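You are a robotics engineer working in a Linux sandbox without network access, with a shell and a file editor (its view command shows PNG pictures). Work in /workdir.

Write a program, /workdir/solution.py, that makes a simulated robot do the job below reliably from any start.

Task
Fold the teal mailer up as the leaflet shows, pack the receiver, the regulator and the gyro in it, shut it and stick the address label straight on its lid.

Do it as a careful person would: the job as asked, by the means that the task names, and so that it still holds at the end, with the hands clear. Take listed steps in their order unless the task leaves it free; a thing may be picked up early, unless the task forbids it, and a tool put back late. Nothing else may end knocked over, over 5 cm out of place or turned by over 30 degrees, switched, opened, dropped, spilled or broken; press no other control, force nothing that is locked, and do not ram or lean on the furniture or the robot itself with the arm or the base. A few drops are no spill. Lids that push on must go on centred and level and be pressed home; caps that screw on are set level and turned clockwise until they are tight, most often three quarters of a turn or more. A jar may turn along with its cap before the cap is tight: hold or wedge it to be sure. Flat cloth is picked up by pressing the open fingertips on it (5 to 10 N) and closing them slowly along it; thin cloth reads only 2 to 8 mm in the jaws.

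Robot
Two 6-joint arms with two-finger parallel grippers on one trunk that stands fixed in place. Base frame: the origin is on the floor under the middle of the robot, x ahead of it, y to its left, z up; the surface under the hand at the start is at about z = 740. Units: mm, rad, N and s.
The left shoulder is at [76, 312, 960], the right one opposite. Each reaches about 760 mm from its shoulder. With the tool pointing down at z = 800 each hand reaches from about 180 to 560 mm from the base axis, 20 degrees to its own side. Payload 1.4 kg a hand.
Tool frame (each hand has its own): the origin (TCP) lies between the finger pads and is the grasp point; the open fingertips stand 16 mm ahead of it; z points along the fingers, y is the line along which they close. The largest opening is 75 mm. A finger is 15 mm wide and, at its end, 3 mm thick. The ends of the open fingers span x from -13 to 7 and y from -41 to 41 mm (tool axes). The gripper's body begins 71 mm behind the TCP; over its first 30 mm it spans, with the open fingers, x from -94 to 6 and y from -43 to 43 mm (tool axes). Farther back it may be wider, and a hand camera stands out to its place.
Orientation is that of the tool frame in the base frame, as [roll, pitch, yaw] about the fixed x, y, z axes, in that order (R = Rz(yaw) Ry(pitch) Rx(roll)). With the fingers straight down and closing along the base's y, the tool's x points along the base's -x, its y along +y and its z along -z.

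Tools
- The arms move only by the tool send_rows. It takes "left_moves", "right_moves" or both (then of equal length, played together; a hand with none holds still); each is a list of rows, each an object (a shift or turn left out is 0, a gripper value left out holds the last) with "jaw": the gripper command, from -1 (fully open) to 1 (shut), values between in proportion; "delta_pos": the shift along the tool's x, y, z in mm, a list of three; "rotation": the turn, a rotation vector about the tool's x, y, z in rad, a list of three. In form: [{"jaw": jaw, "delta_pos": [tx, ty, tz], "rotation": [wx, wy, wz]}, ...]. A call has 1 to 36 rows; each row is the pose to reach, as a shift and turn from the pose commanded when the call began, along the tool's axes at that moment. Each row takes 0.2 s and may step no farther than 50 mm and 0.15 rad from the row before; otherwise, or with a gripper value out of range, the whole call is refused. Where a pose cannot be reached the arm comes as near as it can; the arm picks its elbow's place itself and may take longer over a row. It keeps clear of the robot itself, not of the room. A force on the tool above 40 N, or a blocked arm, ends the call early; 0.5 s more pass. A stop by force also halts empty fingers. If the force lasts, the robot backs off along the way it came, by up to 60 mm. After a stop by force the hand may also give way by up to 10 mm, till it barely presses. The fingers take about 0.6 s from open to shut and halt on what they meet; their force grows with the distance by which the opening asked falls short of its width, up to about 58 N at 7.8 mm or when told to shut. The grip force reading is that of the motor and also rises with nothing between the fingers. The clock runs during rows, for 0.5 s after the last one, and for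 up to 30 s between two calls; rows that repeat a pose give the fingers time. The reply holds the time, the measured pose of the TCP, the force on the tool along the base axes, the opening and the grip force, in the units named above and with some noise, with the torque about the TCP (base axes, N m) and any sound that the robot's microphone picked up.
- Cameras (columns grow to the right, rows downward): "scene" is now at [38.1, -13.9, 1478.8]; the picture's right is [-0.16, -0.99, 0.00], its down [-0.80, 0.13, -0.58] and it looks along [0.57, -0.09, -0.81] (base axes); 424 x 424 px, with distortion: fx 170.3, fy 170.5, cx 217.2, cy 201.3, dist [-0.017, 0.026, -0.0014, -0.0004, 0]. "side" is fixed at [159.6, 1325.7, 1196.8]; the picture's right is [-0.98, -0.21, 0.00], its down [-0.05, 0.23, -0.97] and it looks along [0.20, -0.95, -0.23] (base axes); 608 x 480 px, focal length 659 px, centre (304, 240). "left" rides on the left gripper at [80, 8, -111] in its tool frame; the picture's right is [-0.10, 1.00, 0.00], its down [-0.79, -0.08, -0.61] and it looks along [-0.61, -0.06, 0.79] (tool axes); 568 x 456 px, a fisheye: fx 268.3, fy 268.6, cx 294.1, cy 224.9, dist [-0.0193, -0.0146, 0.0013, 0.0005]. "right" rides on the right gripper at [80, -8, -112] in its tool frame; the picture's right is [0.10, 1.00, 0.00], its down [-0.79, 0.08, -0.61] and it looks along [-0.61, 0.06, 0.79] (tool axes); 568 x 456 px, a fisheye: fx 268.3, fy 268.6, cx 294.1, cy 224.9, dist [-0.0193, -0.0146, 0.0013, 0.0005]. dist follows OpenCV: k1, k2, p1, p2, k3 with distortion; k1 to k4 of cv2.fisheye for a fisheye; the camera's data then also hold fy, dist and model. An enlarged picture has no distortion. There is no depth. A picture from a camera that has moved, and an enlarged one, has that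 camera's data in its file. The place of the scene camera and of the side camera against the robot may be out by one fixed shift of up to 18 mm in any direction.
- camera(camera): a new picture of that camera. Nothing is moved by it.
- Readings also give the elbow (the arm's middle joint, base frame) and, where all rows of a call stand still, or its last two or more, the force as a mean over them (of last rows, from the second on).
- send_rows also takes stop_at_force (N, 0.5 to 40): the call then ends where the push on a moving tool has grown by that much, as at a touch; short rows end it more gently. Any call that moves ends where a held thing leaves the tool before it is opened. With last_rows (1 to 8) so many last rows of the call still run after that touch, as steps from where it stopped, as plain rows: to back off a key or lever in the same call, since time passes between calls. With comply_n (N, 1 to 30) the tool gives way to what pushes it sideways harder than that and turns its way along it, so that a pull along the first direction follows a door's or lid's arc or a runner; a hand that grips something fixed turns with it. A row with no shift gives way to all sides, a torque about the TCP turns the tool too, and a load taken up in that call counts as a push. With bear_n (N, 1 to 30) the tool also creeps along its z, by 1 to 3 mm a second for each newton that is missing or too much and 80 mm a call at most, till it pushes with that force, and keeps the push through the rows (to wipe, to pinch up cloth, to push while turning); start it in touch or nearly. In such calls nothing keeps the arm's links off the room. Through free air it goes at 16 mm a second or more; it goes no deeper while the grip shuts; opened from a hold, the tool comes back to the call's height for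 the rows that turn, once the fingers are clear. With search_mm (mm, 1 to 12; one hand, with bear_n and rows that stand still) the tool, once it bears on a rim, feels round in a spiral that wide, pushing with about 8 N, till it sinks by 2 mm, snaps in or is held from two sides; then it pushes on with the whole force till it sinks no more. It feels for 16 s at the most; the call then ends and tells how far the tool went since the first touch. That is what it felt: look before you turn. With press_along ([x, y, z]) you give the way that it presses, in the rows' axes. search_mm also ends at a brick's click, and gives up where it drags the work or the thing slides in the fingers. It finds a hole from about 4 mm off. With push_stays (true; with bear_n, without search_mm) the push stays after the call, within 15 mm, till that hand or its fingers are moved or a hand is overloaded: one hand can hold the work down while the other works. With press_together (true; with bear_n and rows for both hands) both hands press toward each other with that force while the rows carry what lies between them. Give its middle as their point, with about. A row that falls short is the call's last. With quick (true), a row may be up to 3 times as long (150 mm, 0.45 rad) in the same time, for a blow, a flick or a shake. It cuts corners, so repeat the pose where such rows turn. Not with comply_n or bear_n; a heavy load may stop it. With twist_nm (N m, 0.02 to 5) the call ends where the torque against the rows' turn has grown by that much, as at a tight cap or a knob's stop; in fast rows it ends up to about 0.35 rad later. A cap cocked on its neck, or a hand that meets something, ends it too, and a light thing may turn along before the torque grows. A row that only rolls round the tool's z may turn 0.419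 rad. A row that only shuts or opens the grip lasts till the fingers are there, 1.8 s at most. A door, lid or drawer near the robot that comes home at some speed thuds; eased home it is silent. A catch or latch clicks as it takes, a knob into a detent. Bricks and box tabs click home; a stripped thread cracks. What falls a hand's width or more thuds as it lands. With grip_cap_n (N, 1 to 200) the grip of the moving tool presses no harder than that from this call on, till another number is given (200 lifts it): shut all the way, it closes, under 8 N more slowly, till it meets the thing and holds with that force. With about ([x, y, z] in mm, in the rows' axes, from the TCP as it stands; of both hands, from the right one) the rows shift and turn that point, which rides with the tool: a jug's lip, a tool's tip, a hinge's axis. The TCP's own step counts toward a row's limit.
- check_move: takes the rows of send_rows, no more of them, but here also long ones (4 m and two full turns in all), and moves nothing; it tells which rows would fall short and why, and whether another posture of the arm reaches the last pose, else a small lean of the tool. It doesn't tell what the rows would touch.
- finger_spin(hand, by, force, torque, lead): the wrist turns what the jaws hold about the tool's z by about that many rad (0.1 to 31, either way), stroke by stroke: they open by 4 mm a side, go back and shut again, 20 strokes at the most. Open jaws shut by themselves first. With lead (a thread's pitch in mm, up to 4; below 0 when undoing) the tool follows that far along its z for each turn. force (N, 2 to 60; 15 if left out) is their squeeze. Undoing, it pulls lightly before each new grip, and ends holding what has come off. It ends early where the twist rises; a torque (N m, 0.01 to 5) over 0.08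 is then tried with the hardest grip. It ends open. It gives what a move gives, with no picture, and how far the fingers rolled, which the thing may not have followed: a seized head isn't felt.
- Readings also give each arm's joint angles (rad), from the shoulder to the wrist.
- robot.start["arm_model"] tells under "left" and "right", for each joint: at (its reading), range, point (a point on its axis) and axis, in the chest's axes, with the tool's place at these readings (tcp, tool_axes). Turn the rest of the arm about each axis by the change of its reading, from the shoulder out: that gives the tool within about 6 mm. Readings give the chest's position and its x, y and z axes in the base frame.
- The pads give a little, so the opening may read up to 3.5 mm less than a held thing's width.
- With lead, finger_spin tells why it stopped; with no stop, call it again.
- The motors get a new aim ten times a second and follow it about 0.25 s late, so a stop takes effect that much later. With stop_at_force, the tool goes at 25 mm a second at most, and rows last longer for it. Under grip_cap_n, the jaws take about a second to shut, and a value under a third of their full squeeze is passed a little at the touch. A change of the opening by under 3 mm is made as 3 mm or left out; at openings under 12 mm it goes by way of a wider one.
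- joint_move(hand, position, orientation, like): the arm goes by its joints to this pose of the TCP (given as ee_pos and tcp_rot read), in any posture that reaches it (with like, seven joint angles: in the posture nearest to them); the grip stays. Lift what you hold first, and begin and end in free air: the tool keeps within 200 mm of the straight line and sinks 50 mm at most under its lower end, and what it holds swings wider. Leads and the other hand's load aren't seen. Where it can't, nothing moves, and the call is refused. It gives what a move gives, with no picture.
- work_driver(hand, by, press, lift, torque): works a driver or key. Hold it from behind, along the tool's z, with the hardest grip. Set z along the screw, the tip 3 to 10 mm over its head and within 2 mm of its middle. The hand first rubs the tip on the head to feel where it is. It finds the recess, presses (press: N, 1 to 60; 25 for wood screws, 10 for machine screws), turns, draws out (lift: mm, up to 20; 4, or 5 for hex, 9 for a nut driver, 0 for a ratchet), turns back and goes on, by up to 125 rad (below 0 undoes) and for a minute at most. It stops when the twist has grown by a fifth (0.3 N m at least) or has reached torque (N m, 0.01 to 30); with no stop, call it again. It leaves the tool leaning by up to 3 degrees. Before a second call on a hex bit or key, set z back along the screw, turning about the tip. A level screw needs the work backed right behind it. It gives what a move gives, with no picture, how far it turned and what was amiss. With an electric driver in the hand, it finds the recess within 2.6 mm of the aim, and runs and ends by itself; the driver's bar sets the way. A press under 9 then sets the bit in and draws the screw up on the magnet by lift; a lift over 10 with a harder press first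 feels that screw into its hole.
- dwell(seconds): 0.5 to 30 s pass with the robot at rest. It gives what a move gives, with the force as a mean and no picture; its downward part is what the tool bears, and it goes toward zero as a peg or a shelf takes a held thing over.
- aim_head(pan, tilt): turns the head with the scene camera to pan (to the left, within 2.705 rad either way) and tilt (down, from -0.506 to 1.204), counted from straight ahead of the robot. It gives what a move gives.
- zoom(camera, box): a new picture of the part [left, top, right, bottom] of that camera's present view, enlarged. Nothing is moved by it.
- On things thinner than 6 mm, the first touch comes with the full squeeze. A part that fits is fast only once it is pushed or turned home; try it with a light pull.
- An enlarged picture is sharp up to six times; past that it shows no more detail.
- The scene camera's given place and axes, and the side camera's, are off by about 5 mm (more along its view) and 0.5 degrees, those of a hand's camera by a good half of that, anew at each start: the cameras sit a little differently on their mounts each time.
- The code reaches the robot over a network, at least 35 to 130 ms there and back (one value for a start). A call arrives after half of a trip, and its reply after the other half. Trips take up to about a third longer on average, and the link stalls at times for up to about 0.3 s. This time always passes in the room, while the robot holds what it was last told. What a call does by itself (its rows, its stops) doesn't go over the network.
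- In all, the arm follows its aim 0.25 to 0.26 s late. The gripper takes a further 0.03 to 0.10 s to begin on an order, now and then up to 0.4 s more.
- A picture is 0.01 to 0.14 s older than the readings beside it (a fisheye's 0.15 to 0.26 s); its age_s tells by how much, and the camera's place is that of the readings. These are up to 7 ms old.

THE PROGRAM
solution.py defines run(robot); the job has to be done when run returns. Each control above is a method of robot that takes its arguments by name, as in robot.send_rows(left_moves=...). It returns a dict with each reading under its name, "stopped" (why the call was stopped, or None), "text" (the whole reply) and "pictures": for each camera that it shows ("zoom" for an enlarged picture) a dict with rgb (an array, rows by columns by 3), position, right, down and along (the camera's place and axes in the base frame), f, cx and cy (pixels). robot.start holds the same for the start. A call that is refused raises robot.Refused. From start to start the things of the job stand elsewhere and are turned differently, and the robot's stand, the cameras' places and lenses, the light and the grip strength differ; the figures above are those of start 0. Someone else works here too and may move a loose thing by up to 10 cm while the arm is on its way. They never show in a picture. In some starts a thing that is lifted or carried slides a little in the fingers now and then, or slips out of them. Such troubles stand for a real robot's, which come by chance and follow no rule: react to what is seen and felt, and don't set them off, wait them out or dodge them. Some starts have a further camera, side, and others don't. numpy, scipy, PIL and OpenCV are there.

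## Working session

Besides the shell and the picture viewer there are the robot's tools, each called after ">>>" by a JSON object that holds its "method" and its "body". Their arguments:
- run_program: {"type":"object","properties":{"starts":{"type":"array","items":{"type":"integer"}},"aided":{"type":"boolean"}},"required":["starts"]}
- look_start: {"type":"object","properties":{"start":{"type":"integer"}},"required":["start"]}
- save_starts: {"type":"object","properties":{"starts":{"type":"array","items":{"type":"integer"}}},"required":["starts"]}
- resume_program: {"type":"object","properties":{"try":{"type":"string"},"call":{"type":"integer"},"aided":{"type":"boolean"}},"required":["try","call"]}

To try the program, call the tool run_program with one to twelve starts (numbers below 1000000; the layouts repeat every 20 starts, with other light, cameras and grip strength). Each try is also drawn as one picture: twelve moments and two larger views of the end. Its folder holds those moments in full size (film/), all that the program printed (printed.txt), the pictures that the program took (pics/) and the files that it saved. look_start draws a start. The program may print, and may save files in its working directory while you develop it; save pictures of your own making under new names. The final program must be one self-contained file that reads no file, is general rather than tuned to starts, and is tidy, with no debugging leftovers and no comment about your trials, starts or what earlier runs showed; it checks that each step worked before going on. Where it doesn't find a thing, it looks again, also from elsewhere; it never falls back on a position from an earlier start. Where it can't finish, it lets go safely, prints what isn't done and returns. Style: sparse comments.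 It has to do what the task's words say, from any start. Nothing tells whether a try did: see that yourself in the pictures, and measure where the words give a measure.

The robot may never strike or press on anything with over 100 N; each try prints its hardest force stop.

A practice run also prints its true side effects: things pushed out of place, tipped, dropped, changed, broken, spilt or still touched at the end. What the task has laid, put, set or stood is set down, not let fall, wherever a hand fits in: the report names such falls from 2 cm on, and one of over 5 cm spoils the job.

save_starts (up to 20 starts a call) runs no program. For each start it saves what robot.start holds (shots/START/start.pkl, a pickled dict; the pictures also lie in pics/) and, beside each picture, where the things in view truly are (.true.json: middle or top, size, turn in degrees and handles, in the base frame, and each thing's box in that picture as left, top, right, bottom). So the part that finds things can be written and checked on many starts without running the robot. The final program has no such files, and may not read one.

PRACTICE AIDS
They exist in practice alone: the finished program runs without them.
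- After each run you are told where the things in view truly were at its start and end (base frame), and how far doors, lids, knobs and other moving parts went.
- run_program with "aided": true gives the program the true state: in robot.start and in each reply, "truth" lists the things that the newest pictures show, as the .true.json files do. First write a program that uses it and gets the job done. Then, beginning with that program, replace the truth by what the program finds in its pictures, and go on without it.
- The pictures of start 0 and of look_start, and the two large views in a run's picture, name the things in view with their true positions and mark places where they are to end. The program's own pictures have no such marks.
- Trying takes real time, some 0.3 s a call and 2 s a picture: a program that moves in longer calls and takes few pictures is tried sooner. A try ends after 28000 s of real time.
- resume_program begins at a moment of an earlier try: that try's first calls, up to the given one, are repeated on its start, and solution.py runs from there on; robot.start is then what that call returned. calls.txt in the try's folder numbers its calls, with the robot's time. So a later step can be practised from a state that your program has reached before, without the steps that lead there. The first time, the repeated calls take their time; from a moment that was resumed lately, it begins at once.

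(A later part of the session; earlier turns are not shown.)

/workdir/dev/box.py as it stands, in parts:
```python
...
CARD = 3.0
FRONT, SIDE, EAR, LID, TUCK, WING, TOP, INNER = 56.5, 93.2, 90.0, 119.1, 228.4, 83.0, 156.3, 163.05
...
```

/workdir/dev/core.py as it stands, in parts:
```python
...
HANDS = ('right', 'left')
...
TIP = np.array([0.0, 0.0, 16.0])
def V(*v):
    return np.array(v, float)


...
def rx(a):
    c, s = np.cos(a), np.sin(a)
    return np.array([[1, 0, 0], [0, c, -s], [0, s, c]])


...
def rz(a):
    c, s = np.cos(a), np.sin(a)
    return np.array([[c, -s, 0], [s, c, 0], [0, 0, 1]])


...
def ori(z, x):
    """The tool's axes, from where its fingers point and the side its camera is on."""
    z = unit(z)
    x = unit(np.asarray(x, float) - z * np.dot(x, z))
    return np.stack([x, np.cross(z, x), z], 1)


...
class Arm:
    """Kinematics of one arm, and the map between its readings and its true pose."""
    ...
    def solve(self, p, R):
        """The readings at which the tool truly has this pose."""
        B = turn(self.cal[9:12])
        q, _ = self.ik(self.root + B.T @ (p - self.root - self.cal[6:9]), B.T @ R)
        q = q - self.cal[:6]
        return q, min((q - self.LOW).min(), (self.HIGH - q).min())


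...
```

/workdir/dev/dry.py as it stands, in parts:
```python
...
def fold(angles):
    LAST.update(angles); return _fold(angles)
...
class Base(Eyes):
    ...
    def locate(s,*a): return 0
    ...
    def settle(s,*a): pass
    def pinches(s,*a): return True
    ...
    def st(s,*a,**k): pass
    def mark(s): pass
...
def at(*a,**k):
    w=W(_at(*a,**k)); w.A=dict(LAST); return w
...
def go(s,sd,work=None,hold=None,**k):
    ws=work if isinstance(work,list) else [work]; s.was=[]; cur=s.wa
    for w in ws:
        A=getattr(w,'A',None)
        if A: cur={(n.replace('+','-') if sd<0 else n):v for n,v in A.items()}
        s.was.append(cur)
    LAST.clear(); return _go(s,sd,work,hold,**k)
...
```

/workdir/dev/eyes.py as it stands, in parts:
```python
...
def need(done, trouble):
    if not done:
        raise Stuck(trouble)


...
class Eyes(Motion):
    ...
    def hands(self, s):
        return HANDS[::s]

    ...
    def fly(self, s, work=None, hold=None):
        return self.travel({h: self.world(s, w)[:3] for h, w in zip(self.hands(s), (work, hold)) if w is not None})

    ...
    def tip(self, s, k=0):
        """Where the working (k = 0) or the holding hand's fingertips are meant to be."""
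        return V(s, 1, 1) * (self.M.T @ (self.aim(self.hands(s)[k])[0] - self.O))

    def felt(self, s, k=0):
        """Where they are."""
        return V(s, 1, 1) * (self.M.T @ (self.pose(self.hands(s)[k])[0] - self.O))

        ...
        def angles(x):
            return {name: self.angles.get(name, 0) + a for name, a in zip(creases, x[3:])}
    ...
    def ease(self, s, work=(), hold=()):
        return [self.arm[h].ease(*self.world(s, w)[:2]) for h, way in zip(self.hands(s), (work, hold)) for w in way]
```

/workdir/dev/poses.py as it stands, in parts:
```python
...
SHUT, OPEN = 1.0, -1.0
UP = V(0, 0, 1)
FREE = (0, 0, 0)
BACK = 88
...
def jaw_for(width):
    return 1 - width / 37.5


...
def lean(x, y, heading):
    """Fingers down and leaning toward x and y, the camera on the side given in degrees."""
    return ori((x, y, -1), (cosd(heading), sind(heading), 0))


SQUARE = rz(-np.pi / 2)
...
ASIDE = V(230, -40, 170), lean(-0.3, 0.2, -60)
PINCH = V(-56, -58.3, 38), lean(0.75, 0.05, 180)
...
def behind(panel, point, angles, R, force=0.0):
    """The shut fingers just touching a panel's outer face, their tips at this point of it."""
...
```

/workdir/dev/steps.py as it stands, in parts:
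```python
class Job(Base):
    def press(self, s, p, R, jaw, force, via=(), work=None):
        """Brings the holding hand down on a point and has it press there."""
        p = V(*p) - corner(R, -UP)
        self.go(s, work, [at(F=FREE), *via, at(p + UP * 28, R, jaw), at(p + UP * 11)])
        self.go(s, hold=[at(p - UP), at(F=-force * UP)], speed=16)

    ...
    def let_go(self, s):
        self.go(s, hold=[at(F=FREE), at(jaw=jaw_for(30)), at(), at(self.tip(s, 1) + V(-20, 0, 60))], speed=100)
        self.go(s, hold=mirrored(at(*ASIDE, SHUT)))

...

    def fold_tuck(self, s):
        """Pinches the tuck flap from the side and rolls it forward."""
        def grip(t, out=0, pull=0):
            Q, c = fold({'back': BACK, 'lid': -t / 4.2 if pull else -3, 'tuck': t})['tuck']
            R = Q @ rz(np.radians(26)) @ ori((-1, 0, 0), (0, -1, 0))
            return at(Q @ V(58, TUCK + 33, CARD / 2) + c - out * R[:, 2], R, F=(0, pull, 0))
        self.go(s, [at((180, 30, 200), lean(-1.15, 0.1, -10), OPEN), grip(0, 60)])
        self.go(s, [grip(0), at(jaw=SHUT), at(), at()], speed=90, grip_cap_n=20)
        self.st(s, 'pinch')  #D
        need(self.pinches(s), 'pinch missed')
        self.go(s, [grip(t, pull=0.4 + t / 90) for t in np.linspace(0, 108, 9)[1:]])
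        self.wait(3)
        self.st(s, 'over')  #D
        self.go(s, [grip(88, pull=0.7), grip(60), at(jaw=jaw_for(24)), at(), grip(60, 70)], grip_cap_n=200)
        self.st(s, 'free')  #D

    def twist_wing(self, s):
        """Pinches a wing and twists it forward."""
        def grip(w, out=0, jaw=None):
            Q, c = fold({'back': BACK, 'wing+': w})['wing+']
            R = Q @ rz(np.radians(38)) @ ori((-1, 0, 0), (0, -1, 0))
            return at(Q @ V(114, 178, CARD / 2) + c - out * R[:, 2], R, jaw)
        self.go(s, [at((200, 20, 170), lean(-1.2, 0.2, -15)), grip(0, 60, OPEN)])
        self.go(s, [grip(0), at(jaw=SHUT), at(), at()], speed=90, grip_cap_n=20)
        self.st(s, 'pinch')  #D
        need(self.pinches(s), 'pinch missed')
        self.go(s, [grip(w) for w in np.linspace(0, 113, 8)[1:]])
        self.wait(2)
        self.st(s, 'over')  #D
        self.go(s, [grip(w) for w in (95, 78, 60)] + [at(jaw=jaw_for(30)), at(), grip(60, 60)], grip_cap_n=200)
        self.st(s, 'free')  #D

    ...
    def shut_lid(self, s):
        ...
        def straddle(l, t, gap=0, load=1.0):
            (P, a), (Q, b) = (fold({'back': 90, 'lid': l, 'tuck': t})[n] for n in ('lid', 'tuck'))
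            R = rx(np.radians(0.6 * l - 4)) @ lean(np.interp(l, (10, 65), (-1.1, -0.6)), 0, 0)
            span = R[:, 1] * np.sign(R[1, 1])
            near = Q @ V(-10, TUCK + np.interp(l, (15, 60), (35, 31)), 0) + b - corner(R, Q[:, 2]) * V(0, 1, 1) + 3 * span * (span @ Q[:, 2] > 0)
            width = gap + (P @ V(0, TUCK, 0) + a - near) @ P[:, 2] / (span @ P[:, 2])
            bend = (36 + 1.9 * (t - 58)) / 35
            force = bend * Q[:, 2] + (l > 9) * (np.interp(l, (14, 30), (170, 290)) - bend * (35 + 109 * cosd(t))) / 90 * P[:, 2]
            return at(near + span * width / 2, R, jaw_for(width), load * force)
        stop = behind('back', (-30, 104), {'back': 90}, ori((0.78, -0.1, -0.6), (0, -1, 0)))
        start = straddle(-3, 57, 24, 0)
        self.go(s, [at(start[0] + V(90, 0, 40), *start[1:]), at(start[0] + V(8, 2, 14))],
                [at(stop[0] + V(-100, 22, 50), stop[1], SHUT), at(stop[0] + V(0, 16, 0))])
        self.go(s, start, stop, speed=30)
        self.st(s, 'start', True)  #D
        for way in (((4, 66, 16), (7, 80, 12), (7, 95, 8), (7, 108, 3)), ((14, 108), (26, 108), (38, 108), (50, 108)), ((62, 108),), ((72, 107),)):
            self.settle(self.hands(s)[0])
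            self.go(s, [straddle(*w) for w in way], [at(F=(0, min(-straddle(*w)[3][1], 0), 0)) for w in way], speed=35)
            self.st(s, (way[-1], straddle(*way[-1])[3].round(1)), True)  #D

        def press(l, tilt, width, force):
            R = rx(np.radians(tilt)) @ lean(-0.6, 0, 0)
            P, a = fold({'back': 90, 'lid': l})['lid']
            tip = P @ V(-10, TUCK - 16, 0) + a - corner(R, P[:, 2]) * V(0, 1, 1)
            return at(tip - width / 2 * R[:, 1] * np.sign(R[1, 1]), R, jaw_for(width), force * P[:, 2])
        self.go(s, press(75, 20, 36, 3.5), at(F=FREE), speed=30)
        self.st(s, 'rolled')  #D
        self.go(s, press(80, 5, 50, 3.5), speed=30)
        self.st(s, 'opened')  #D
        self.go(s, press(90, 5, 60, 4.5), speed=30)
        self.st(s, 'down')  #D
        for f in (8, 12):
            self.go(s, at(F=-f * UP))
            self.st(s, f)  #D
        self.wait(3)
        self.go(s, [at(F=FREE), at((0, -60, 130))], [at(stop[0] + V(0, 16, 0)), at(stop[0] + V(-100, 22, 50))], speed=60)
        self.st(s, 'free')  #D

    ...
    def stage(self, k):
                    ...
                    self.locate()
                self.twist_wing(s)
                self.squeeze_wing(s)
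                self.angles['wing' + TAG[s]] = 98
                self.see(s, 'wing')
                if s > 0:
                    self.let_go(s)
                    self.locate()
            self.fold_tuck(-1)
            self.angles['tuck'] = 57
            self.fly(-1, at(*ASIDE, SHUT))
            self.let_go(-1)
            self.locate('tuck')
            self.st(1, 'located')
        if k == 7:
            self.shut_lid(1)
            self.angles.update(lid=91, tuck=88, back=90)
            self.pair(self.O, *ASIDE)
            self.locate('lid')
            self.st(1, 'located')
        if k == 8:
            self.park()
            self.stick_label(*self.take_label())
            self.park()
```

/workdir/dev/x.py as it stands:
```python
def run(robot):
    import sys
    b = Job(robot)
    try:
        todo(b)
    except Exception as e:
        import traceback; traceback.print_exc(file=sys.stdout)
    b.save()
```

```bash
cd /workdir && cat > dev/o3.py <<'EOF'
import sys; sys.path.insert(0,'/workdir/dev')
exec(open('/workdir/dev/geo.py').read())
exec(open('/workdir/dev/sight.py').read()+open('/workdir/dev/poses.py').read()+open('/workdir/dev/eyes.py').read())
np.set_printoptions(precision=0,suppress=True,linewidth=200)
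arm={h:Arm(h) for h in HANDS}
def W(O,M,s,p,R):
    M=M*V(s,1,1); return O+M@p, M@R*V(1,s,1)
for y in (-40,0,40):
  for yaw in (0,10,20,30):
    O=V(380,y,740); M=rz(np.radians(yaw))@SQUARE; s=1
    out=[]
    for phi in (0,5,10,15,20,26,35):
        e=[]
        for a in (0,30,60,90,110,125,140):
            Q,c=fold({'back':88,'lid':0,'tuck':a})['tuck']
            R=Q@rz(np.radians(phi))@ori((-1,0,0),(0,-1,0)); p=Q@V(58,TUCK+33,1.5)+c
            e.append(arm['right'].ease(*W(O,M,s,p,R)))
        out.append(f'{phi}:'+','.join(f'{v:.0f}' for v in e))
    print(y,yaw,'hold',round(arm['left'].ease(*W(O,M,s,*PINCH))),' '.join(out))
EOF
python3 dev/o3.py
```

```text
-40 0 hold 47 0:1,1,2,-6,-10,-12,-20 5:4,6,7,-7,-26,-36,-43 10:9,11,13,-9,-32,-44,-52 15:14,17,20,-12,-37,-49,-57 20:19,23,24,-15,-42,-53,-60 26:25,30,22,-18,-46,-57,-63 35:34,41,21,-21,-51,-62,-66
-40 10 hold 44 0:-60,-49,-40,-33,-30,-30,-32 5:-20,-34,-61,-22,-66,-73,-76 10:1,1,3,2,-49,-69,-79 15:10,12,10,-2,-42,-60,-70 20:14,17,16,-6,-41,-58,-67 26:16,24,24,-9,-43,-58,-67 35:16,33,29,-14,-48,-60,-67
-40 20 hold 42 0:-82,-60,-49,-42,-40,-41,-44 5:-65,-55,-35,-37,-43,-49,-56 10:-45,-45,-44,-31,-55,-66,-73 15:-29,-23,-41,-53,-92,-90,-90 20:-19,-8,-11,4,-60,-77,-83 26:-12,5,6,0,-49,-67,-75 35:-6,16,18,-6,-47,-62,-70
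-40 30 hold 43 0:-81,-81,-61,-53,-52,-55,-67 5:-71,-65,-50,-47,-51,-56,-66 10:-60,-61,-36,-42,-52,-61,-72 15:-52,-48,-40,-37,-58,-70,-80 20:-44,-33,-60,-28,-75,-83,-89 26:-38,-18,-31,1,-77,-85,-99 35:-30,-2,-3,4,-54,-70,-76
0 0 hold 42 0:7,8,6,-5,-9,-11,-20 5:9,12,14,-6,-20,-26,-30 10:12,17,21,-9,-26,-35,-41 15:16,22,27,-11,-32,-41,-47 20:21,28,26,-13,-36,-46,-52 26:27,35,24,-15,-40,-51,-56 35:36,46,24,-17,-45,-55,-60
0 10 hold 37 0:-62,-50,-41,-34,-31,-32,-33 5:3,3,4,2,-23,-38,-49 10:8,9,9,-0,-27,-41,-51 15:13,14,16,-3,-30,-44,-53 20:18,20,22,-5,-33,-46,-55 26:24,27,30,-8,-37,-50,-57 35:23,38,31,-11,-42,-53,-60
0 20 hold 36 0:-82,-62,-50,-43,-41,-42,-45 5:-55,-55,-32,-37,-52,-62,-70 10:-29,-20,-33,-1,-76,-100,-97 15:-15,-0,1,5,-44,-63,-72 20:-7,11,13,4,-38,-56,-66 26:-3,19,20,-0,-37,-53,-63 35:-0,26,26,-5,-39,-54,-61
0 30 hold 36 0:-81,-81,-63,-55,-55,-59,-67 5:-67,-68,-49,-49,-54,-61,-78 10:-55,-54,-32,-43,-59,-70,-83 15:-45,-35,-61,-34,-78,-87,-93 20:-38,-19,-31,0,-72,-80,-104 26:-31,-5,-6,7,-49,-66,-72 35:-25,8,11,3,-41,-58,-65
40 0 hold 38 0:13,14,8,-3,-7,-9,-20 5:14,18,17,-5,-16,-21,-23 10:16,23,24,-6,-22,-29,-33 15:20,28,29,-8,-26,-35,-40 20:24,33,29,-10,-31,-40,-45 26:30,40,28,-11,-34,-44,-49 35:38,51,28,-12,-39,-49,-54
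40 10 hold 33 0:3,4,4,4,1,-5,-20 5:5,8,9,3,-12,-20,-26 10:10,13,15,1,-18,-28,-36 15:14,18,22,-1,-23,-34,-41 20:19,24,28,-3,-27,-38,-45 26:25,31,36,-5,-31,-42,-49 35:29,42,34,-8,-36,-47,-53
40 20 hold 30 0:-82,-65,-52,-45,-44,-45,-49 5:-29,-13,-18,-1,-53,-69,-109 10:-4,7,6,5,-27,-45,-56 15:3,12,11,7,-25,-42,-52 20:5,18,17,4,-27,-42,-52 26:6,25,25,1,-29,-43,-52 35:4,34,32,-2,-33,-46,-53
40 30 hold 29 0:-81,-81,-69,-59,-60,-68,-67 5:-62,-61,-47,-52,-61,-71,-84 10:-47,-39,-54,-42,-78,-89,-99 15:-36,-17,-27,0,-62,-72,-111 20:-29,-3,-3,6,-40,-58,-65 26:-24,8,11,9,-33,-51,-59 35:-19,17,20,4,-32,-48,-56
```

```bash
cd /workdir && cat > dev/o3.py <<'EOF'
import sys; sys.path.insert(0,'/workdir/dev')
exec(open('/workdir/dev/geo.py').read())
exec(open('/workdir/dev/sight.py').read()+open('/workdir/dev/poses.py').read()+open('/workdir/dev/eyes.py').read())
np.set_printoptions(precision=0,suppress=True,linewidth=200)
arm={h:Arm(h) for h in HANDS}
def W(O,M,s,p,R):
    M=M*V(s,1,1); return O+M@p, M@R*V(1,s,1)
O=V(380,0,740); M=SQUARE; s=1
for cam in (-1,1):
  for phi in (-30,-15,0,15,30,50,70,90):
    e=[]
    for a in (0,30,57,90,110,125,140):
        Q,c=fold({'back':88,'lid':0,'tuck':a})['tuck']
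        R=Q@rz(np.radians(phi))@ori((-1,0,0),(0,cam,0)); p=Q@V(58,TUCK+33,1.5)+c
        P,RR=W(O,M,s,p,R); q,_=arm['right'].solve(P-RR@TIP,RR)
        e.append(f"{arm['right'].ease(P,RR):4.0f}({np.degrees(q[3]):.0f},{np.degrees(q[4]):.0f},{np.degrees(q[5]):.0f})")
    print(cam,phi,' '.join(e))
EOF
python3 dev/o3.py
```

```text
-1 -30  -65(-153,32,72)  -99(187,27,72)  -80(168,23,77)  -48(136,21,89)  -23(111,22,97)   -3(91,23,102)   12(72,25,106)
-1 -15  -51(-139,17,62)  -73(-161,13,56)  -87(175,9,58)  -38(126,6,87)    3(85,7,112)   -3(59,9,121)   -7(38,11,125)
-1 0    7(-65,9,2)    8(-71,10,-28)    8(-80,11,-55)   -5(-93,11,-88)   -9(-97,11,-108)  -11(-99,11,-123)  -20(-98,10,-138)
-1 15   16(16,18,-52)   22(-18,24,-60)   27(-52,29,-72)  -11(-99,32,-89)  -32(-120,31,-100)  -41(-129,29,-107)  -47(-135,27,-114)
-1 30   31(40,33,-61)   40(-0,42,-64)   26(-41,50,-73)  -16(-104,56,-89)  -43(-131,54,-99)  -53(-141,51,-106)  -58(-146,47,-112)
-1 50   29(59,53,-62)   55(15,67,-62)   29(-27,81,-70)  -16(-104,91,-89)  -49(-136,88,-101)  -59(-147,82,-109)  -63(-151,75,-115)
-1 70   10(77,72,-59)   57(31,90,-57)   39(-13,110,-63)   -7(-95,124,-88)  -47(-134,119,-106)  -59(-147,111,-116)  -64(-152,100,-121)
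-1 90  -17(105,89,-54)   39(49,110,-48)   46(7,132,-51)    5(-83,150,-87)  -45(-133,144,-116)  -60(-148,133,-128)  -64(-152,121,-132)
1 -30  -61(-149,34,-119) -115(203,26,-119) -115(203,21,-111)  -76(164,18,-91)  -51(139,18,-78)  -22(110,20,-69)    6(82,23,-64)
1 -15  -52(-139,19,-127)  -63(-151,14,-134) -107(195,9,-132)  -64(152,5,-94)  -10(98,6,-60)    6(68,8,-49)    9(47,11,-46)
1 0  -60(-81,9,-178)  -34(-80,9,152)   -7(-79,9,125)    7(-78,9,92)    7(-77,9,72)    7(-77,9,57)    7(-77,9,42)
1 15   -1(10,17,119)    6(-23,20,112)   15(-51,23,103)    4(-84,24,91)  -14(-102,24,83)  -25(-113,23,78)  -35(-123,22,72)
1 30   10(35,31,108)   12(-5,36,106)   18(-44,40,100)   -4(-92,42,91)  -28(-116,41,85)  -41(-129,40,80)  -51(-139,38,77)
1 50   11(53,51,107)   11(10,59,107)   16(-34,66,102)  -13(-101,71,91)  -43(-131,70,83)  -56(-144,67,79)  -64(-152,63,75)
1 70    7(69,71,111)    6(24,83,112)   11(-21,96,107)  -16(-104,106,91)  -53(-141,103,80)  -65(-153,97,73)  -71(-159,90,69)
1 90    1(87,89,117)   -4(42,106,122)   -1(-2,125,119)   -9(-97,140,92)  -57(-145,135,71)  -70(-158,126,62)  -75(-163,115,58)
```

```bash
cd /workdir && for r in 066 067 068 069 070 071 072; do echo == $r; grep -h "^\[" runs/${r}_start18/printed.txt | grep "T=" | sed -E 's/ (Lfe|Rfe|Lbe|Rbe|Lo|Ro)=(89|90)//g; s/ [LR][ti]=(8[0-9]|9[0-5])//g; s/ [LR]w=9[6-9]//g' | cut -c1-170 | head -9; done
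```

```text
== 066
== 067
== 068
[184] over  l 57,44,179 d 1,2,0 F 2,-1,2 w3 box 3,0,1 -1 Ri=98 F=87 T=78 L=-2
[185] free  l 119,28,223 d -1,0,-2 F -1,0,-1 w30 box 3,0,3 -1 t2 Ri=98 F=89 B=89 T=42
[188] look  r 202,-39,160 d -2,-1,0 F -1,-1,-2 w30 box 3,-1,1 0 T=42 Ri=98
[190] tuck  r 36,54,175 d -6,-1,-2 F 2,-1,6 w51 box -1,-12,1 -4 T=42 L=7 B=91 Ri=98
[191] 8  r 26,36,174 d 4,-4,-14 F -1,2,9 w35 box -1,-12,1 -4 T=42 L=12 B=91 Ri=98
[192] 20  r 34,8,147 d -4,5,3 F 1,0,0 w35 box -10,-64,1 -27 L=7 T=42 B=91 Ri=98
[193] 35  r 41,-14,119 d -11,9,14 F 0,3,0 w39 box -12,-69,1 -29 L=9 T=42 B=91 Ri=98
[194] 50  r 40,-23,100 d -10,6,10 F -1,3,1 w43 box -20,-84,1 -34 L=14 B=91 T=41 Ri=98
[195] 60  r 38,-26,87 d -8,5,8 F -1,3,1 w48 box -28,-97,1 -41 L=17 B=91 T=41 Ri=98
== 069
[184] over  l 57,75,171 d 1,2,-5 F 2,-3,3 w3 box 4,1,1 -1 Ri=98 F=87 T=101 L=-16 B=85
[185] free  l 121,16,213 d 0,0,-4 F 0,1,0 w24 box 4,1,3 -1 t2 Ri=98 F=89 B=89 T=57 L=-4
[188] look  r 201,-40,159 d -1,0,1 F -1,0,-2 w30 box 3,-1,1 -1 T=57 L=-4 Ri=98
[190] start  r -19,34,203 d -1,-2,0 F 1,-2,-1 l -29,67,49 d -1,-1,-1 F 0,2,-1 box 0,0,1 0 T=57 B=89 L=-2 F=89
[191] (38, 60)  r -14,-50,149 d -6,2,6 F 1,-1,0 l -29,63,48 d -1,3,0 F -1,-2,0 box 0,-1,1 1 B=91 L=-3 T=57 F=89
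[192] (50, 80)  r -12,-55,110 d -8,-4,5 F 0,1,-1 l -29,58,48 d -1,8,0 F 0,1,0 box 0,-5,1 2 B=91 L=-3 F=89 T=57
[193] (52, 108)  r -8,-37,91 d -12,-8,5 F 0,-1,0 l -28,50,49 d -2,16,0 F 0,-2,1 box 1,-12,1 4 B=91 L=-3 F=89 T=57
[195] off  r 11,-70,138 d -1,0,2 F 1,-1,0 box 1,-12,1 4 B=91 L=-3 T=57 F=89
[200] free  r 0,-41,129 d 0,1,1 F 0,0,-1 box 2,-23,1 -3 T=49 L=-4 F=89 B=90 Ri=98
== 070
[191] start  r -19,33,203 d -1,-2,0 F 1,0,1 l -29,66,49 d -1,0,0 F 0,3,0 box 0,0,1 0 T=57 B=89 L=-2 F=89
[192] ((5, 58), array([ 0. , -0.1, -0.2]))  r -19,21,200 d -1,-1,0 F -1,3,1 l -29,66,49 d -1,0,0 F 0,2,0 box 0,0,1 0 T=59 B=90 F=89
[193] ((12, 58), array([ 0. , -0.2, -0.4]))  r -20,6,197 d 0,-2,-3 F 0,3,1 l -29,66,49 d -1,0,0 F 0,2,0 box 0,0,1 0 T=68 B=90 L=3 F=89
[194] ((20, 58), array([ 0. , -0.2, -0.5]))  r -18,-14,182 d -2,0,3 F 1,0,0 l -29,66,49 d -1,0,0 F 0,2,-1 box 0,0,1 0 B=91 T=57 L=-3 F=89
[195] look  r -18,-14,182 d -2,0,3 F 1,0,0 box 0,0,1 0 B=91 T=57 L=-3 F=89
== 071
[191] start  r -19,48,194 d -1,-1,0 F 1,2,1 l -29,66,49 d -1,0,-1 F 0,3,0 box 0,0,1 0 T=57 B=89 L=-2 F=89
[192] ((5, 64, 25, 110), array([ 0. , -0.4, -2. ]))  r -18,27,185 d -2,-1,4 F -1,4,2 l -29,66,49 d -1,0,-1 F 0,2,0 box 0,0,1 0 T=58 B=91 L=8 F=89
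[193] ((15, 64, 25, 130), array([ 0. , -0.2, -1.9]))  r -20,6,182 d 0,-1,-1 F 0,2,2 l -29,66,49 d -1,0,-1 F 0,2,-1 box 0,0,1 0 T=72 B=91 L=10 F=89
[194] ((28, 64, 25, 130), array([ 0. ,  0.2, -1.9]))  r -19,-17,167 d -1,-4,-1 F 0,2,2 l -28,65,49 d -2,2,0 F 0,3,-1 box 0,0,1 0 T=89 B=91 L=12 F=89
[195] ((41, 64, 25, 130), array([ 0. ,  0.6, -1.8]))  r -13,-41,140 d -7,0,6 F 0,2,1 l -28,63,49 d -2,4,0 F 0,1,0 box 0,-1,1 1 B=91 T=57 F=89
[196] look  r -13,-41,140 d -7,0,6 F 0,2,1 box 0,-1,1 1 B=91 T=57 F=89
== 072
[191] start  r -9,65,198 d -1,-1,-1 F 1,0,1 w50 l -29,65,50 d -1,0,-1 F 0,4,-1 box 0,-1,1 1 T=57 B=89 L=-3 F=89
[192] ((4, 66, 16), array([ 0. , -0.5, -1.4]))  r -8,41,188 d -2,1,3 F -1,4,2 w46 l -29,65,50 d -1,0,-1 F 0,2,0 box 0,-1,1 1 T=63 B=91 L=6 F=89
[193] ((7, 80, 12), array([ 0. , -0.1, -2.2]))  r -8,32,181 d -2,0,0 F 0,4,3 w46 l -29,65,50 d -1,0,-1 F 0,2,0 box 0,-1,1 1 T=73 B=91 L=10 F=89
[194] ((7, 95, 8), array([ 0. ,  0.6, -3. ]))  r -8,33,173 d -2,-2,-2 F 1,1,4 w46 l -29,63,51 d -1,2,-2 F 0,2,0 box 0,-1,1 1 T=86 B=91 L=11 F=89
[195] ((7, 110, 3), array([ 0. ,  1.7, -3.4]))  r -8,35,166 d -2,-5,-3 F 0,-3,5 w38 l -28,62,50 d -2,3,-1 F 0,2,0 box 0,-1,1 1 T=106 B=91 L=4 F=89
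[196] ((14, 110), array([ 0. ,  0.2, -3.7]))  r -10,18,157 d 0,-1,1 F 0,2,5 w35 l -29,66,52 d -1,-1,-3 F -1,0,0 box 0,-1,1 1 T=112 B=91 L=11 F=89
[197] ((26, 110), array([ 0. ,  1. , -3.5]))  r -9,5,150 d -1,-6,-4 F -1,2,4 w35 l -29,62,52 d -1,2,-3 F -1,-2,1 box 0,-1,1 1 T=113 B=91 L=19
[198] ((38, 110), array([ 0. ,  1.7, -3.3]))  r -9,-7,140 d -1,-8,-8 F -1,1,4 w35 l -28,62,50 d -2,3,-1 F 1,2,0 box 0,-1,1 1 T=114 B=91 L=29
[199] ((50, 110), array([ 0. ,  2.3, -2.8]))  r -9,-18,124 d -1,-8,-11 F 1,-1,5 w35 l -28,61,51 d -2,3,-2 F 0,1,0 box 0,-1,1 1 T=116 B=91 L=40 F=89
```

```bash
cd /workdir && sed -n 80,140p dev/dry.py | cut -c1-260; cat > dev/o3.py <<'EOF'
import sys; sys.path.insert(0,'/workdir/dev')
exec(open('/workdir/dev/geo.py').read())
exec(open('/workdir/dev/sight.py').read()+open('/workdir/dev/poses.py').read()+open('/workdir/dev/eyes.py').read())
np.set_printoptions(precision=0,suppress=True,linewidth=200)
arm={h:Arm(h) for h in HANDS}
def W(O,M,s,p,R):
    M=M*V(s,1,1); return O+M@p, M@R*V(1,s,1)
O=V(385,0,740); M=SQUARE; s=1
for l in (-8,10,30,60,75):
  for ln in (-1.1,-0.8,-0.5):
    e=[]
    for tilt in (-40,-30,-20,-10,0,10,20,30,40,50):
        Q,c=fold({'back':90,'lid':l})['lid']
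        R=rx(np.radians(tilt))@lean(ln,0,0); p=Q@V(-10,TUCK-12,16)+c
        P,RR=W(O,M,s,p,R); q,_=arm['right'].solve(P-RR@TIP,RR)
        e.append(f"{arm['right'].ease(P,RR):4.0f}")
    print(l,ln,' '.join(e))
EOF
python3 dev/o3.py
```

```text
            for n,v in H[h].items():
                if s.O[2]>750: continue
                if not end and s.wa: continue
                d,i=T.query(v,distance_upper_bound=14)
                for nm in set(names[i[d<14]]):
                    if n!='finger' or FINGERS: R.append((f'{h[0]} {n}:{nm}',d[d<14][names[i[d<14]]==nm].min()-1.5,''))
                R.append((f'{h[0]} {n}:table',v[:,2].min()+(15 if n=='finger' else 0),'') ) if n!='finger' or (h in hs and a.push[2]>-1) else None
        Q=T.data[::7]@s.M.T+s.O; R+=[('card '+k,apart(Q,B),'') for k,B in s.B.items() if s.O[2]<750]
        C={h:np.vstack(list(parts(a,a.q+a.give(a.q,a.push),s.w[h]).values())) for h,a in s.arm.items()}; R.append(('cgap',cKDTree(C['left'][::2]).query(C['right'][::2],distance_upper_bound=60)[0].min(),''))
        Ql=np.vstack(list(H['left'].values()))[::2]; R.append(('gap',cKDTree(Ql).query(np.vstack(list(H['right'].values()))[::2],distance_upper_bound=60)[0].min(),'')); s.H=H
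    def report(s):
        f=sys._getframe(2)
        while f.f_code.co_name in ('go','fly','press','both'): f=f.f_back
        B={}
        for k,v,t in s.rows:
            if k not in B or v<B[k][0]: B[k]=(v,t)
        lim=lambda k: 18 if k.endswith(' m') else 40 if 'elbow' in k else 30 if 'plank' in k else 40 if k=='cgap' else 20 if k=='gap' or 'table' in k or 'obst' in k else 2 if 'finger' in k or 'card' in k else 9
        o=' '.join(f'{k}={v:.0f}{t}' for k,(v,t) in B.items() if v<lim(k))
        for k,(v,t) in B.items():
            if v<lim(k)*s.slack and 'finger' not in k and v<s.worst.get(k,(999,))[0]: s.worst[k]=(v,t,f'{f.f_code.co_name}:{f.f_lineno}')
        if o and s.verbose: print(f'  {f.f_code.co_name}:{f.f_lineno}',o)
        s.rows=[]
    def sumup(s): o=' '.join(f'{k}={v:.0f}{t}@{w}' for k,(v,t,w) in s.worst.items()); s.worst={}; return o
    def pic(s,tag=''):
        ims=[]; T,_=cloud({**s.A,**s.wa})
        for A in (V([1,0,0],[0,-1,0],[0,0,1]),V([1,0,0],[0,0,-1],[0,-1,0]),V([0,1,0],[0,0,-1],[1,0,0])):
            im=np.full((330,420,3),255,np.uint8); L=[(T.data,(150,150,0))]+[(v,{'finger':(0,0,200),'cam':(0,160,0)}.get(n,(60,60,60) if k=='right' else (160,100,100))) for k in s.H for n,v in s.H[k].items() if n!='fore']
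            Q=np.vstack([v@A.T for v,c in L]); C=np.vstack([np.tile(c,(len(v),1)) for v,c in L]); o=Q[:,2].argsort(); u=(Q[o,:2]*.85+[210,165 if A[2,2] else 310]).astype(int); ok=(u>=0).all(1)&(u<[420,330]).all(1)
            im[u[ok,1],u[ok,0]]=C[o][ok]; cv2.putText(im,tag,(3,12),0,.4,(0,0,0)); ims.append(im)
        s.draw.append(np.hstack(ims))
FINGERS='-f' in sys.argv
exec(compile(open('/workdir/dev/steps.py').read(),'steps.py','exec'))
_at=at
def at(*a,**k):
    w=W(_at(*a,**k)); w.A=dict(LAST); return w
_go=Job.go
def go(s,sd,work=None,hold=None,**k):
    ws=work if isinstance(work,list) else [work]; s.was=[]; cur=s.wa
    for w in ws:
        A=getattr(w,'A',None)
        if A: cur={(n.replace('+','-') if sd<0 else n):v for n,v in A.items()}
        s.was.append(cur)
    LAST.clear(); return _go(s,sd,work,hold,**k)
Job.go=go
_grip=Job.grip
def grip(s,back,front=0,*a,**k):
    w=_grip(s,back,front,*a,**k); w.A['tip']=front; LAST['tip']=front; return w
Job.grip=grip
def done(b,**A): b.A.update({k.replace('_',' ').replace('P','+').replace('N','-'):v for k,v in A.items()}); b.wa={}; LAST.clear()

def spot(s,cam,colour,shape,centre,*a,**k):
    n={'green':'receiver','blue':'regulator','yellow':'gyro','white':'address label'}[colour]; t=s.truth[n]
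    return V(*t['centre'][:2],centre[2]),rz(np.radians(t['yaw']))
Job.spot=spot
_put=Job.put; _pick=Job.pick
def pick(s,name,*a):
    s.B.pop(name); s.picking=True; s.width=lambda h:PARTS[name][1][1]; r=_pick(s,name,*a); s.picking=False; del s.width; return r
def put(s,name,*a):
    s.width=lambda h:PARTS[name][1][1]; _put(s,name,*a); del s.width; s.truth[name]['centre']=s.O
Job.put=put; Job.pick=pick
def after(name,f):
-8 -1.1  -15    6   25   40   47   52   58   56   48   41
-8 -0.8  -21  -12    9   28   43   57   64   61   53   45
-8 -0.5  -26  -18  -11   10   29   44   58   64   61   52
10 -1.1    0   19   34   43   48   54   58   49   42   35
10 -0.8  -19    2   21   35   49   61   64   55   46   39
10 -0.5  -25  -18    1   20   35   48   61   64   55   47
30 -1.1   16   31   39   44   49   55   49   42   35   29
30 -0.8   -2   16   31   44   56   64   56   47   40   33
30 -0.5  -23   -4   15   29   42   55   66   57   48   41
60 -1.1   29   34   39   45   51   47   40   33   27   22
60 -0.8   17   32   45   52   59   54   46   38   32   26
60 -0.5   -3   15   30   42   54   65   56   48   41   35
75 -1.1   29   34   39   45   51   44   37   30   25   21
75 -0.8   23   37   46   52   59   51   43   36   30   25
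75 -0.5    4   21   35   48   60   61   52   45   38   33
```

```bash
cd /workdir && cp dev/steps.py dev/steps_084.py && sed -n 140,170p dev/dry.py | cut -c1-240 && python3 - <<'EOF'
import re
p='/workdir/dev/steps.py'; t=open(p).read()
a=t.index('    def fold_tuck(self, s):'); b=t.index('    def twist_wing(self, s):')
t=t[:a]+'''    def fold_tuck(self, s):
        """Pinches the tuck flap from the side, rolls it forward and keeps it so. Gives the lid's angle."""
        def grip(t, lid, F=FREE, out=0):
            Q, c = fold({'back': BACK, 'lid': lid, 'tuck': t})['tuck']
            R = Q @ rz(np.radians(26)) @ ori((-1, 0, 0), (0, -1, 0))
            return at(Q @ V(58, TUCK + 33, CARD / 2) + c - out * R[:, 2], R, F=F)
        self.go(s, [at((180, 30, 200), lean(-1.15, 0.1, -10), OPEN), grip(0, -3, out=60)])
        self.go(s, [grip(0, -3), at(jaw=SHUT), at(), at()], speed=90, grip_cap_n=20)
        self.st(s, 'pinch')  #D
        need(self.pinches(s), 'pinch missed')
        self.go(s, [grip(t, -t / 6, (0, 0.4 + t / 130, -t / 30)) for t in np.linspace(0, 100, 9)[1:]])
        self.st(s, 'over')  #D

'''+t[b:]
a=t.index("        stop = behind('back', (-30, 104)"); b=t.index("        def press(l, tilt, width, force):")
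t=t[:a]+'''        stop = behind('back', (-30, 104), {'back': 90}, ori((0.78, -0.1, -0.6), (0, -1, 0)))
        _, y, z = self.felt(s, 1)
        lid = -np.degrees(np.arcsin((y + 30 - FRONT) / (TUCK - LID)))
        print('lid', lid)  #D
        start = straddle(lid, 80 - lid, 24, 0)
        self.go(s, [at((170, 10, 220), *start[1:]), at(start[0] + V(40, 0, 30)), at(start[0] + 12 * UP)])
        self.settle(self.hands(s)[0])
        self.go(s, [start, straddle(lid, 84 - lid, 20)], [at(), at(F=FREE)], speed=20)
        self.st(s, 'start', True)  #D
        self.go(s, hold=[at(jaw=jaw_for(16)), at(), at(self.tip(s, 1) + V(-60, -28, 4)), at(stop[0] + V(-120, 22, 100))], grip_cap_n=200)
        self.st(s, 'handed', True)  #D
        self.fly(s, hold=at(stop[0] + V(-100, 22, 50), stop[1], SHUT))
        self.go(s, hold=at(stop[0] + V(0, 16, 0)))
        self.go(s, hold=stop, speed=30)
        self.st(s, 'backed', True)  #D
        for way in (((lid / 2, 103, 12),), ((3, 113, 3),), ((14, 113),), ((26, 113),), ((38, 113),), ((50, 113),), ((62, 113),), ((72, 111),)):
            self.settle(self.hands(s)[0])
            self.go(s, [straddle(*w) for w in way], [at(F=(0, min(-straddle(*w)[3][1], 0), 0)) for w in way], speed=35)
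            self.st(s, way[-1][:2], True)  #D

'''+t[b:]
t=t.replace("bend = (36 + 1.9 * (t - 58)) / 35\n","bend = 4\n").replace("(170, 290)) - bend","(170, 240)) - bend")
t=t.replace('''            self.fold_tuck(-1)
            self.angles['tuck'] = 57
            self.fly(-1, at(*ASIDE, SHUT))
            self.let_go(-1)
            self.locate('tuck')
            self.st(1, 'located')
        if k == 7:
''','''        if k == 7:
            self.fold_tuck(-1)
            self.let_go(-1)
            self.st(-1, 'alone')
''')
open(p,'w').write(t)
EOF
cat > dev/x1.py <<'EOF'
def todo(b):
    import sys,io,contextlib
    with contextlib.redirect_stdout(io.StringIO()): b.stage(6)
    b.mark(); b.stage(7)
EOF
cat dev/x.py dev/x1.py > /tmp/x.py; diff dev/x.py dev/x1.py | head -3; ls runs/083_start4/*.pkl
```

```text
def after(name,f):
    old=getattr(Job,name)
    def g(s,*a,**k):
        LAST.clear(); r=old(s,*a,**k); s.A.update(f(s,*a) or {}); s.wa={}; LAST.clear(); return r
    setattr(Job,name,g)
_cb=Job.press
def press(s,*a,**k):
    for w in k.get('work') if isinstance(k.get('work'),list) else []: w.A={}
    return _cb(s,*a,**k)
Job.press=press
after('choose_start',lambda s:{})
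after('break_front',lambda s,sd:{'front':26,'back':45,'wing'+TAG[sd]:0})
after('crease_front',lambda s,*a:{'front':85}); after('crease_back',lambda s,*a:{'back':86})
after('fold_ear',lambda s,sd,w:{w+' ear'+TAG[sd]:86})
after('roll_side',lambda s,sd:WALLS[sd]); after('twist_wing',lambda s,sd:{'wing'+TAG[sd]:67}); after('squeeze_wing',lambda s,sd:{'wing'+TAG[sd]:98})
after('fold_tuck',lambda s,sd:{'tuck':57}); after('shut_lid',lambda s,sd:{'tuck':90,'lid':90,'back':90}); after('label_grasp',lambda *a:{})
Job.seat=(lambda old:lambda s,sd:old(s,sd) or True)(Job.seat)
1,8c1,4
< def run(robot):
<     import sys
runs/083_start4/log.pkl
runs/083_start4/state129.pkl
runs/083_start4/state171.pkl
runs/083_start4/state227.pkl
runs/083_start4/state270.pkl
runs/083_start4/state287.pkl
runs/083_start4/state315.pkl
runs/083_start4/state39.pkl
runs/083_start4/state69.pkl
runs/083_start4/state88.pkl
```

```bash
cd /workdir && sed -i "s/after('fold_tuck',lambda s,sd:{'tuck':57})/after('fold_tuck',lambda s,sd:{'tuck':100,'lid':-16,'back':88})/" dev/dry.py && cat > dev/d5.py <<'EOF'
from dry import *
import io,contextlib
n=int(sys.argv[1]); b=Job(n); b.verbose=False
for k in range(int(max(sys.argv[2]))+1):
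    b.verbose=str(k) in sys.argv[2]
    if b.verbose: b.stage(k)
    else:
        with contextlib.redirect_stdout(io.StringIO()): b.stage(k)
EOF
time python3 dev/d5.py 4 7 | cut -c1-220
```

```text
  fold_tuck:291 l m=0j4
lid -18.42421812671006
  shut_lid:339 r m=5j4 r elbow=33
  shut_lid:341 r elbow=36 l m=0j4
  shut_lid:343 l m=-4j4
  shut_lid:345 l m=15j4 l obst tray=8cam
  shut_lid:346 l body:lid=2 l body:wing-=1
  shut_lid:347 l body:lid=-1 l body:wing-=-1
  shut_lid:351 l body:lid=-0 l body:wing-=0
real	0m25.450s
user	0m25.533s
sys	0m0.116s
```

```bash
cd /workdir && python3 - <<'EOF'
p='/workdir/dev/steps.py'; t=open(p).read()
a=t.index("        self.go(s, [at((170, 10, 220), *start[1:])"); b=t.index("            self.settle(self.hands(s)[0])\n            self.go(s, [straddle(*w) for w in way]")
t=t[:a]+'''        self.go(s, [at((140, 20, 210), lean(-1.2, 0.2, -10), start[2]), at(start[0] + V(40, 0, 30), start[1]), at(start[0] + 12 * UP)])
        self.settle(self.hands(s)[0])
        self.go(s, [start, straddle(lid, 84 - lid, 20)], [at(), at(F=FREE)], speed=20)
        self.st(s, 'start', True)  #D
        self.go(s, hold=[at(jaw=jaw_for(16)), at(), at(self.tip(s, 1) + V(-34, -10, 2)), at((-160, 70, 190), lean(1.3, 0.2, 190))], grip_cap_n=200)
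        self.st(s, 'handed', True)  #D
        self.go(s, [straddle(lid / 2, 104, 14), straddle(3, 113, 3)], at(stop[0] + V(-110, 22, 60), stop[1], SHUT), speed=60)
        self.st(s, 'upright', True)  #D
        self.go(s, hold=at(stop[0] + V(0, 16, 0)))
        self.go(s, hold=stop, speed=30)
        self.st(s, 'backed', True)  #D
        for way in (((14, 113),), ((26, 113),), ((38, 113),), ((50, 113),), ((62, 113),), ((72, 111),)):
'''+t[b:]
open(p,'w').write(t)
EOF
python3 dev/d5.py 4 7 | cut -c1-220; cat dev/x.py dev/x1.py > /dev/null; tail -5 dev/x1.py; grep -c "def run" dev/x1.py
```

```text
  fold_tuck:291 l m=0j4
lid -18.42421812671006
  shut_lid:339 r m=14j4 r elbow=33
  shut_lid:341 r elbow=36 l m=0j4
  shut_lid:343 l m=-2j4
def todo(b):
    import sys,io,contextlib
    with contextlib.redirect_stdout(io.StringIO()): b.stage(6)
    b.mark(); b.stage(7)
0
```

```bash
cd /workdir && ./mk "dev/x.py dev/x1.py" 83 227 4
```

```text
(no output)
```

>>> {"method": "resume_program", "body": {"try": "083_start4", "call": 227, "aided": true}}

```text
start 4: the program ran to its end; ended at 643 s after 62 calls; force stops 0; side effects: none; picture: runs/085_start4/film.png
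truly, at the start (base frame, mm): teal mailer middle [258.0, -112.0, 741.0], turned -104.0 degrees; receiver middle [343.0, 270.0, 752.0], turned -10.0 degrees; teal mailer inside top [262.0, -113.0, 743.0], turned -104.0 degrees; regulator middle [335.0, 195.0, 753.0], turned -3.0 degrees; gyro middle [351.0, 345.0, 752.0], turned -1.0 degrees; address label middle [328.0, -466.0, 815.0], turned -94.0 degrees; teal mailer back wall middle [343.0, -134.0, 741.0], turned to -0.0 degrees (shut 90.0, open 0.0); teal mailer left inner wall middle [306.0, 76.0, 741.0], turned to 0.0 degrees (shut 90.0, open 0.0); teal mailer left wall top middle [297.0, 43.0, 741.0], turned to 0.0 degrees (shut 90.0, open 0.0); teal mailer left back ear middle [370.0, -22.0, 741.0], turned to 0.0 degrees (shut 90.0, open 0.0); teal mailer left outer wall middle [289.0, 9.0, 741.0], turned to -0.0 degrees (shut 90.0, open 0.0); teal mailer lid middle [427.0, -155.0, 741.0], turned to -0.0 degrees (shut 90.0, open 0.0); teal mailer right back ear middle [314.0, -245.0, 741.0], turned to 0.0 degrees (shut 90.0, open 0.0); spares tray middle [343.0, 270.0, 746.0], turned -7.0 degrees; teal mailer front wall middle [173.0, -91.0, 741.0], turned to 0.0 degrees (shut 90.0, open 0.0); teal mailer right outer wall middle [227.0, -234.0, 741.0], turned to -0.0 degrees (shut 90.0, open 0.0)
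truly, at the end (base frame, mm): teal mailer middle [229.0, 46.0, 741.0], turned -97.0 degrees; receiver middle [227.0, 47.0, 751.0], turned -8.0 degrees; teal mailer inside top [233.0, 46.0, 743.0], turned -97.0 degrees; regulator middle [234.0, 98.0, 752.0], turned -9.0 degrees; gyro middle [213.0, -2.0, 751.0], turned -8.0 degrees; address label middle [328.0, -466.0, 815.0], turned -94.0 degrees; teal mailer left lid wing middle [248.0, 124.0, 845.0], turned to 96.6 degrees (shut 90.0, open 0.0); teal mailer left wall top middle [239.0, 136.0, 804.0], turned to 91.9 degrees (shut 90.0, open 0.0); spares tray middle [346.0, 267.0, 746.0], turned -7.0 degrees; teal mailer left back ear middle [270.0, 132.0, 771.0], turned to 89.5 degrees (shut 90.0, open 0.0); teal mailer left outer wall middle [239.0, 139.0, 773.0], turned to 89.6 degrees (shut 90.0, open 0.0); teal mailer left inner wall middle [239.0, 132.0, 773.0], turned to 87.5 degrees (shut 90.0, open 0.0); teal mailer lid middle [260.0, 43.0, 854.0], turned to 24.0 degrees (shut 90.0, open 0.0); teal mailer tuck flap middle [210.0, 49.0, 911.0], turned to 50.3 degrees (shut 90.0, open 0.0); teal mailer left front ear middle [207.0, 140.0, 772.0], turned to 89.5 degrees (shut 90.0, open 0.0); teal mailer right lid wing middle [230.0, -33.0, 845.0], turned to 97.7 degrees (shut 90.0, open 0.0)
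truly, parts that move: teal mailer back wall turns from 90 (shut) to 0 (open) degrees: -0 at the start, -0 to 147.4 on the way, 91.2 at the end; teal mailer left inner wall turns from 90 (shut) to 0 (open) degrees: 0 at the start, 0 to 110.8 on the way, 87.5 at the end; teal mailer left wall top turns from 90 (shut) to 0 (open) degrees: 0 at the start, -0.3 to 94.3 on the way, 91.9 at the end; teal mailer left back ear turns from 90 (shut) to 0 (open) degrees: 0 at the start, -9.9 to 146.3 on the way, 89.5 at the end; teal mailer left outer wall turns from 90 (shut) to 0 (open) degrees: -0 at the start, -0.3 to 90.6 on the way, 89.6 at the end; teal mailer lid turns from 90 (shut) to 0 (open) degrees: -0 at the start, -10.6 to 53.2 on the way, 24 at the end; teal mailer right back ear turns from 90 (shut) to 0 (open) degrees: 0 at the start, -25.9 to 166 on the way, 89.5 at the end; teal mailer front wall turns from 90 (shut) to 0 (open) degrees: 0 at the start, 0 to 136.3 on the way, 89 at the end
F 0,0,7 w56 l -58,59,174 d 0,2,-1 F -2,-2,0 w2 box 2,7,8 -0 t7 T=92 Lw=98 Rw=98 Lt=92 Lbe=90 Li=87 Lo=90 B=88 Lfe=90
[269] handed  r -5,83,157 d -5,1,14 F 0,0,1 w56 l -159,70,190 d -1,0,0 F 0,-2,-1 w16 box 2,5,1 -1 L=4 T=52 Rw=98 Lw=97 B=91 Rt=92 Lt=92 Rbe=90 Lbe=90 Ri=87
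[270] upright  r -1,46,150 d -9,-9,13 F 0,-1,1 w37 l -139,88,111 d -1,-1,-2 F 1,0,0 box 1,-24,1 -8 L=5 T=52 Rw=98 Lw=97 B=91 Lt=92 Lbe=90 Lo=90 Rt=92 Li=87
[272] backed  r -1,46,150 d -9,-9,13 F 1,2,0 w37 l -30,67,48 d 0,-2,1 F 0,2,0 box 1,-24,2 -8 L=5 T=52 B=91 Lbe=90 Lw=97 Lt=92 Li=87 Lo=90 Rw=98 Lfe=90
[273] (14, 113)  r -4,10,146 d -6,8,10 F 0,0,0 w34 l -31,64,47 d 1,1,2 F 0,2,0 box -7,-56,2 -15 L=5 T=52 Lbe=90 B=91 Lw=97 Rw=98 Lt=92 Li=87 Lo=90 Lfe=90
[274] (26, 113)  r -9,3,149 d -1,-2,-3 F -1,3,1 w34 l -32,60,48 d 2,5,1 F 0,-1,0 box -8,-59,1 -14 L=10 T=52 Lbe=90 B=91 Lw=97 Rw=98 Lt=92 Li=87 Lo=90 Lfe=90
[275] (38, 113)  r -10,-8,135 d 0,-6,-4 F -1,2,2 w34 l -30,59,49 d 0,5,0 F 0,1,0 box -18,-87,1 -19 L=8 T=51 Lw=97 Rw=98 Lbe=90 B=91 Lt=92 Li=87 Lo=90 Rt=92
[276] (50, 113)  r -14,-18,126 d 4,-7,-11 F 0,2,4 w34 l -29,55,50 d -1,9,-1 F 1,2,0 box -18,-87,1 -19 L=21 T=51 Lw=97 Lbe=90 B=91 Rw=98 Lt=92 Li=87 Lo=90 Rt=92
[277] (62, 113)  r -11,-30,96 d 1,-3,1 F 0,0,3 w34 l -28,51,50 d -2,13,-1 F -1,-2,0 box -18,-87,1 -19 L=42 B=91 Lw=97 Rw=98 Lbe=90 T=50 Lt=92 Rt=92 Rbe=90 Li=87
[278] (72, 111)  r -12,-32,87 d 2,-4,-7 F 2,-1,7 w34 l -29,48,48 d -1,17,1 F 0,1,0 box -18,-87,1 -19 L=53 B=91 Rw=98 Lw=97 Lbe=90 Lt=92 Rt=92 Rbe=90 T=50 Li=87
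[279] rolled  r -9,-63,81 d -1,15,7 F 0,0,1 w36 box -24,-128,1 -24 L=33 B=91 Lw=97 Rw=98 Lbe=90 Lt=92 Rbe=90 Rt=92 T=50 Li=87
[280] opened  r -8,-61,78 d -2,4,5 F 2,1,2 w50 box -26,-130,1 -22 L=32 B=91 Rw=98 Lw=97 Lbe=90 Rbe=90 Lt=92 Rt=92 T=50 Li=87
[281] down  r -10,-55,72 d 0,-10,-6 F 2,2,8 w60 box -28,-132,1 -20 B=91 L=32 Lw=97 Rw=98 Lbe=90 Rbe=90 Lt=92 Rt=92 Li=87 Ri=87
[282] 8  r -9,-55,71 d -1,-10,-4 F 1,3,8 w60 box -28,-132,1 -20 B=91 L=32 Lw=97 Rw=98 Lbe=90 Rbe=90 Lt=92 Rt=92 Li=87 Ri=87
[283] 12  r -5,-53,64 d -5,-12,3 F 5,4,17 w60 box -28,-132,1 -20 B=91 L=26 Rw=98 Lw=97 Rbe=90 Lbe=90 Rt=92 Lt=92 Ri=87 Li=87
[285] free  r -3,-70,129 d 3,10,1 F 1,-1,0 w60 box -45,-150,1 -7 L=24 Rw=98 T=50 B=91 Rt=92 Rbe=90 Ri=87 Lw=97 Ro=90 Rfe=90
  locate False [0. 0.] 0.0 {'lid': 91} 0 0.0
  locate True [-25.2  -7. ] -4.0 {'lid': 88} 112 0.78
[289] located  r 255,136,172 d 5,9,-2 F 0,1,0 box 0,3,1 -0 Lw=97 Lt=92 Lbe=90 Lo=90 Li=88 L=24 T=50 Lfe=90 Rw=98
MARK 289
```

```bash
cd /workdir; cat > p <<'EOF'
#!/bin/bash
# p run [lines]: filtered printed.txt
cat /workdir/runs/$(printf %03d $1)_start${3:-*}/printed.txt | sed -E 's/ (Lfe|Rfe|Lbe|Rbe|Lo|Ro)=(89|90)//g; s/ [LR][ti]=(8[5-9]|9[0-5])//g; s/ [LR]w=9[6-9]//g; s/np.float64//g' | head -${2:-99} | cut -c1-${W:-170}
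EOF
chmod +x p; ./p 85 8
```

```text
MARK 261
[263] pinch  l 59,70,204 d -1,1,2 F 0,0,0 w2 box 2,2,2 -0 t1 F=88 L=-5
[264] over  l 60,59,172 d -2,2,1 F 2,-1,5 w2 box 2,2,1 -0 F=88 T=95 L=-11
[266] alone  l 60,59,172 d -2,2,0 F 1,0,5 w2 box 2,7,8 -0 t6 T=92 B=88
lid -17.514179419147094
[268] start  r -14,80,173 d 4,4,-2 F 0,0,7 w56 l -58,59,174 d 0,2,-1 F -2,-2,0 w2 box 2,7,8 -0 t7 T=92 B=88
[269] handed  r -5,83,157 d -5,1,14 F 0,0,1 w56 l -159,70,190 d -1,0,0 F 0,-2,-1 w16 box 2,5,1 -1 L=4 T=52 B=91
[270] upright  r -1,46,150 d -9,-9,13 F 0,-1,1 w37 l -139,88,111 d -1,-1,-2 F 1,0,0 box 1,-24,1 -8 L=5 T=52 B=91
```

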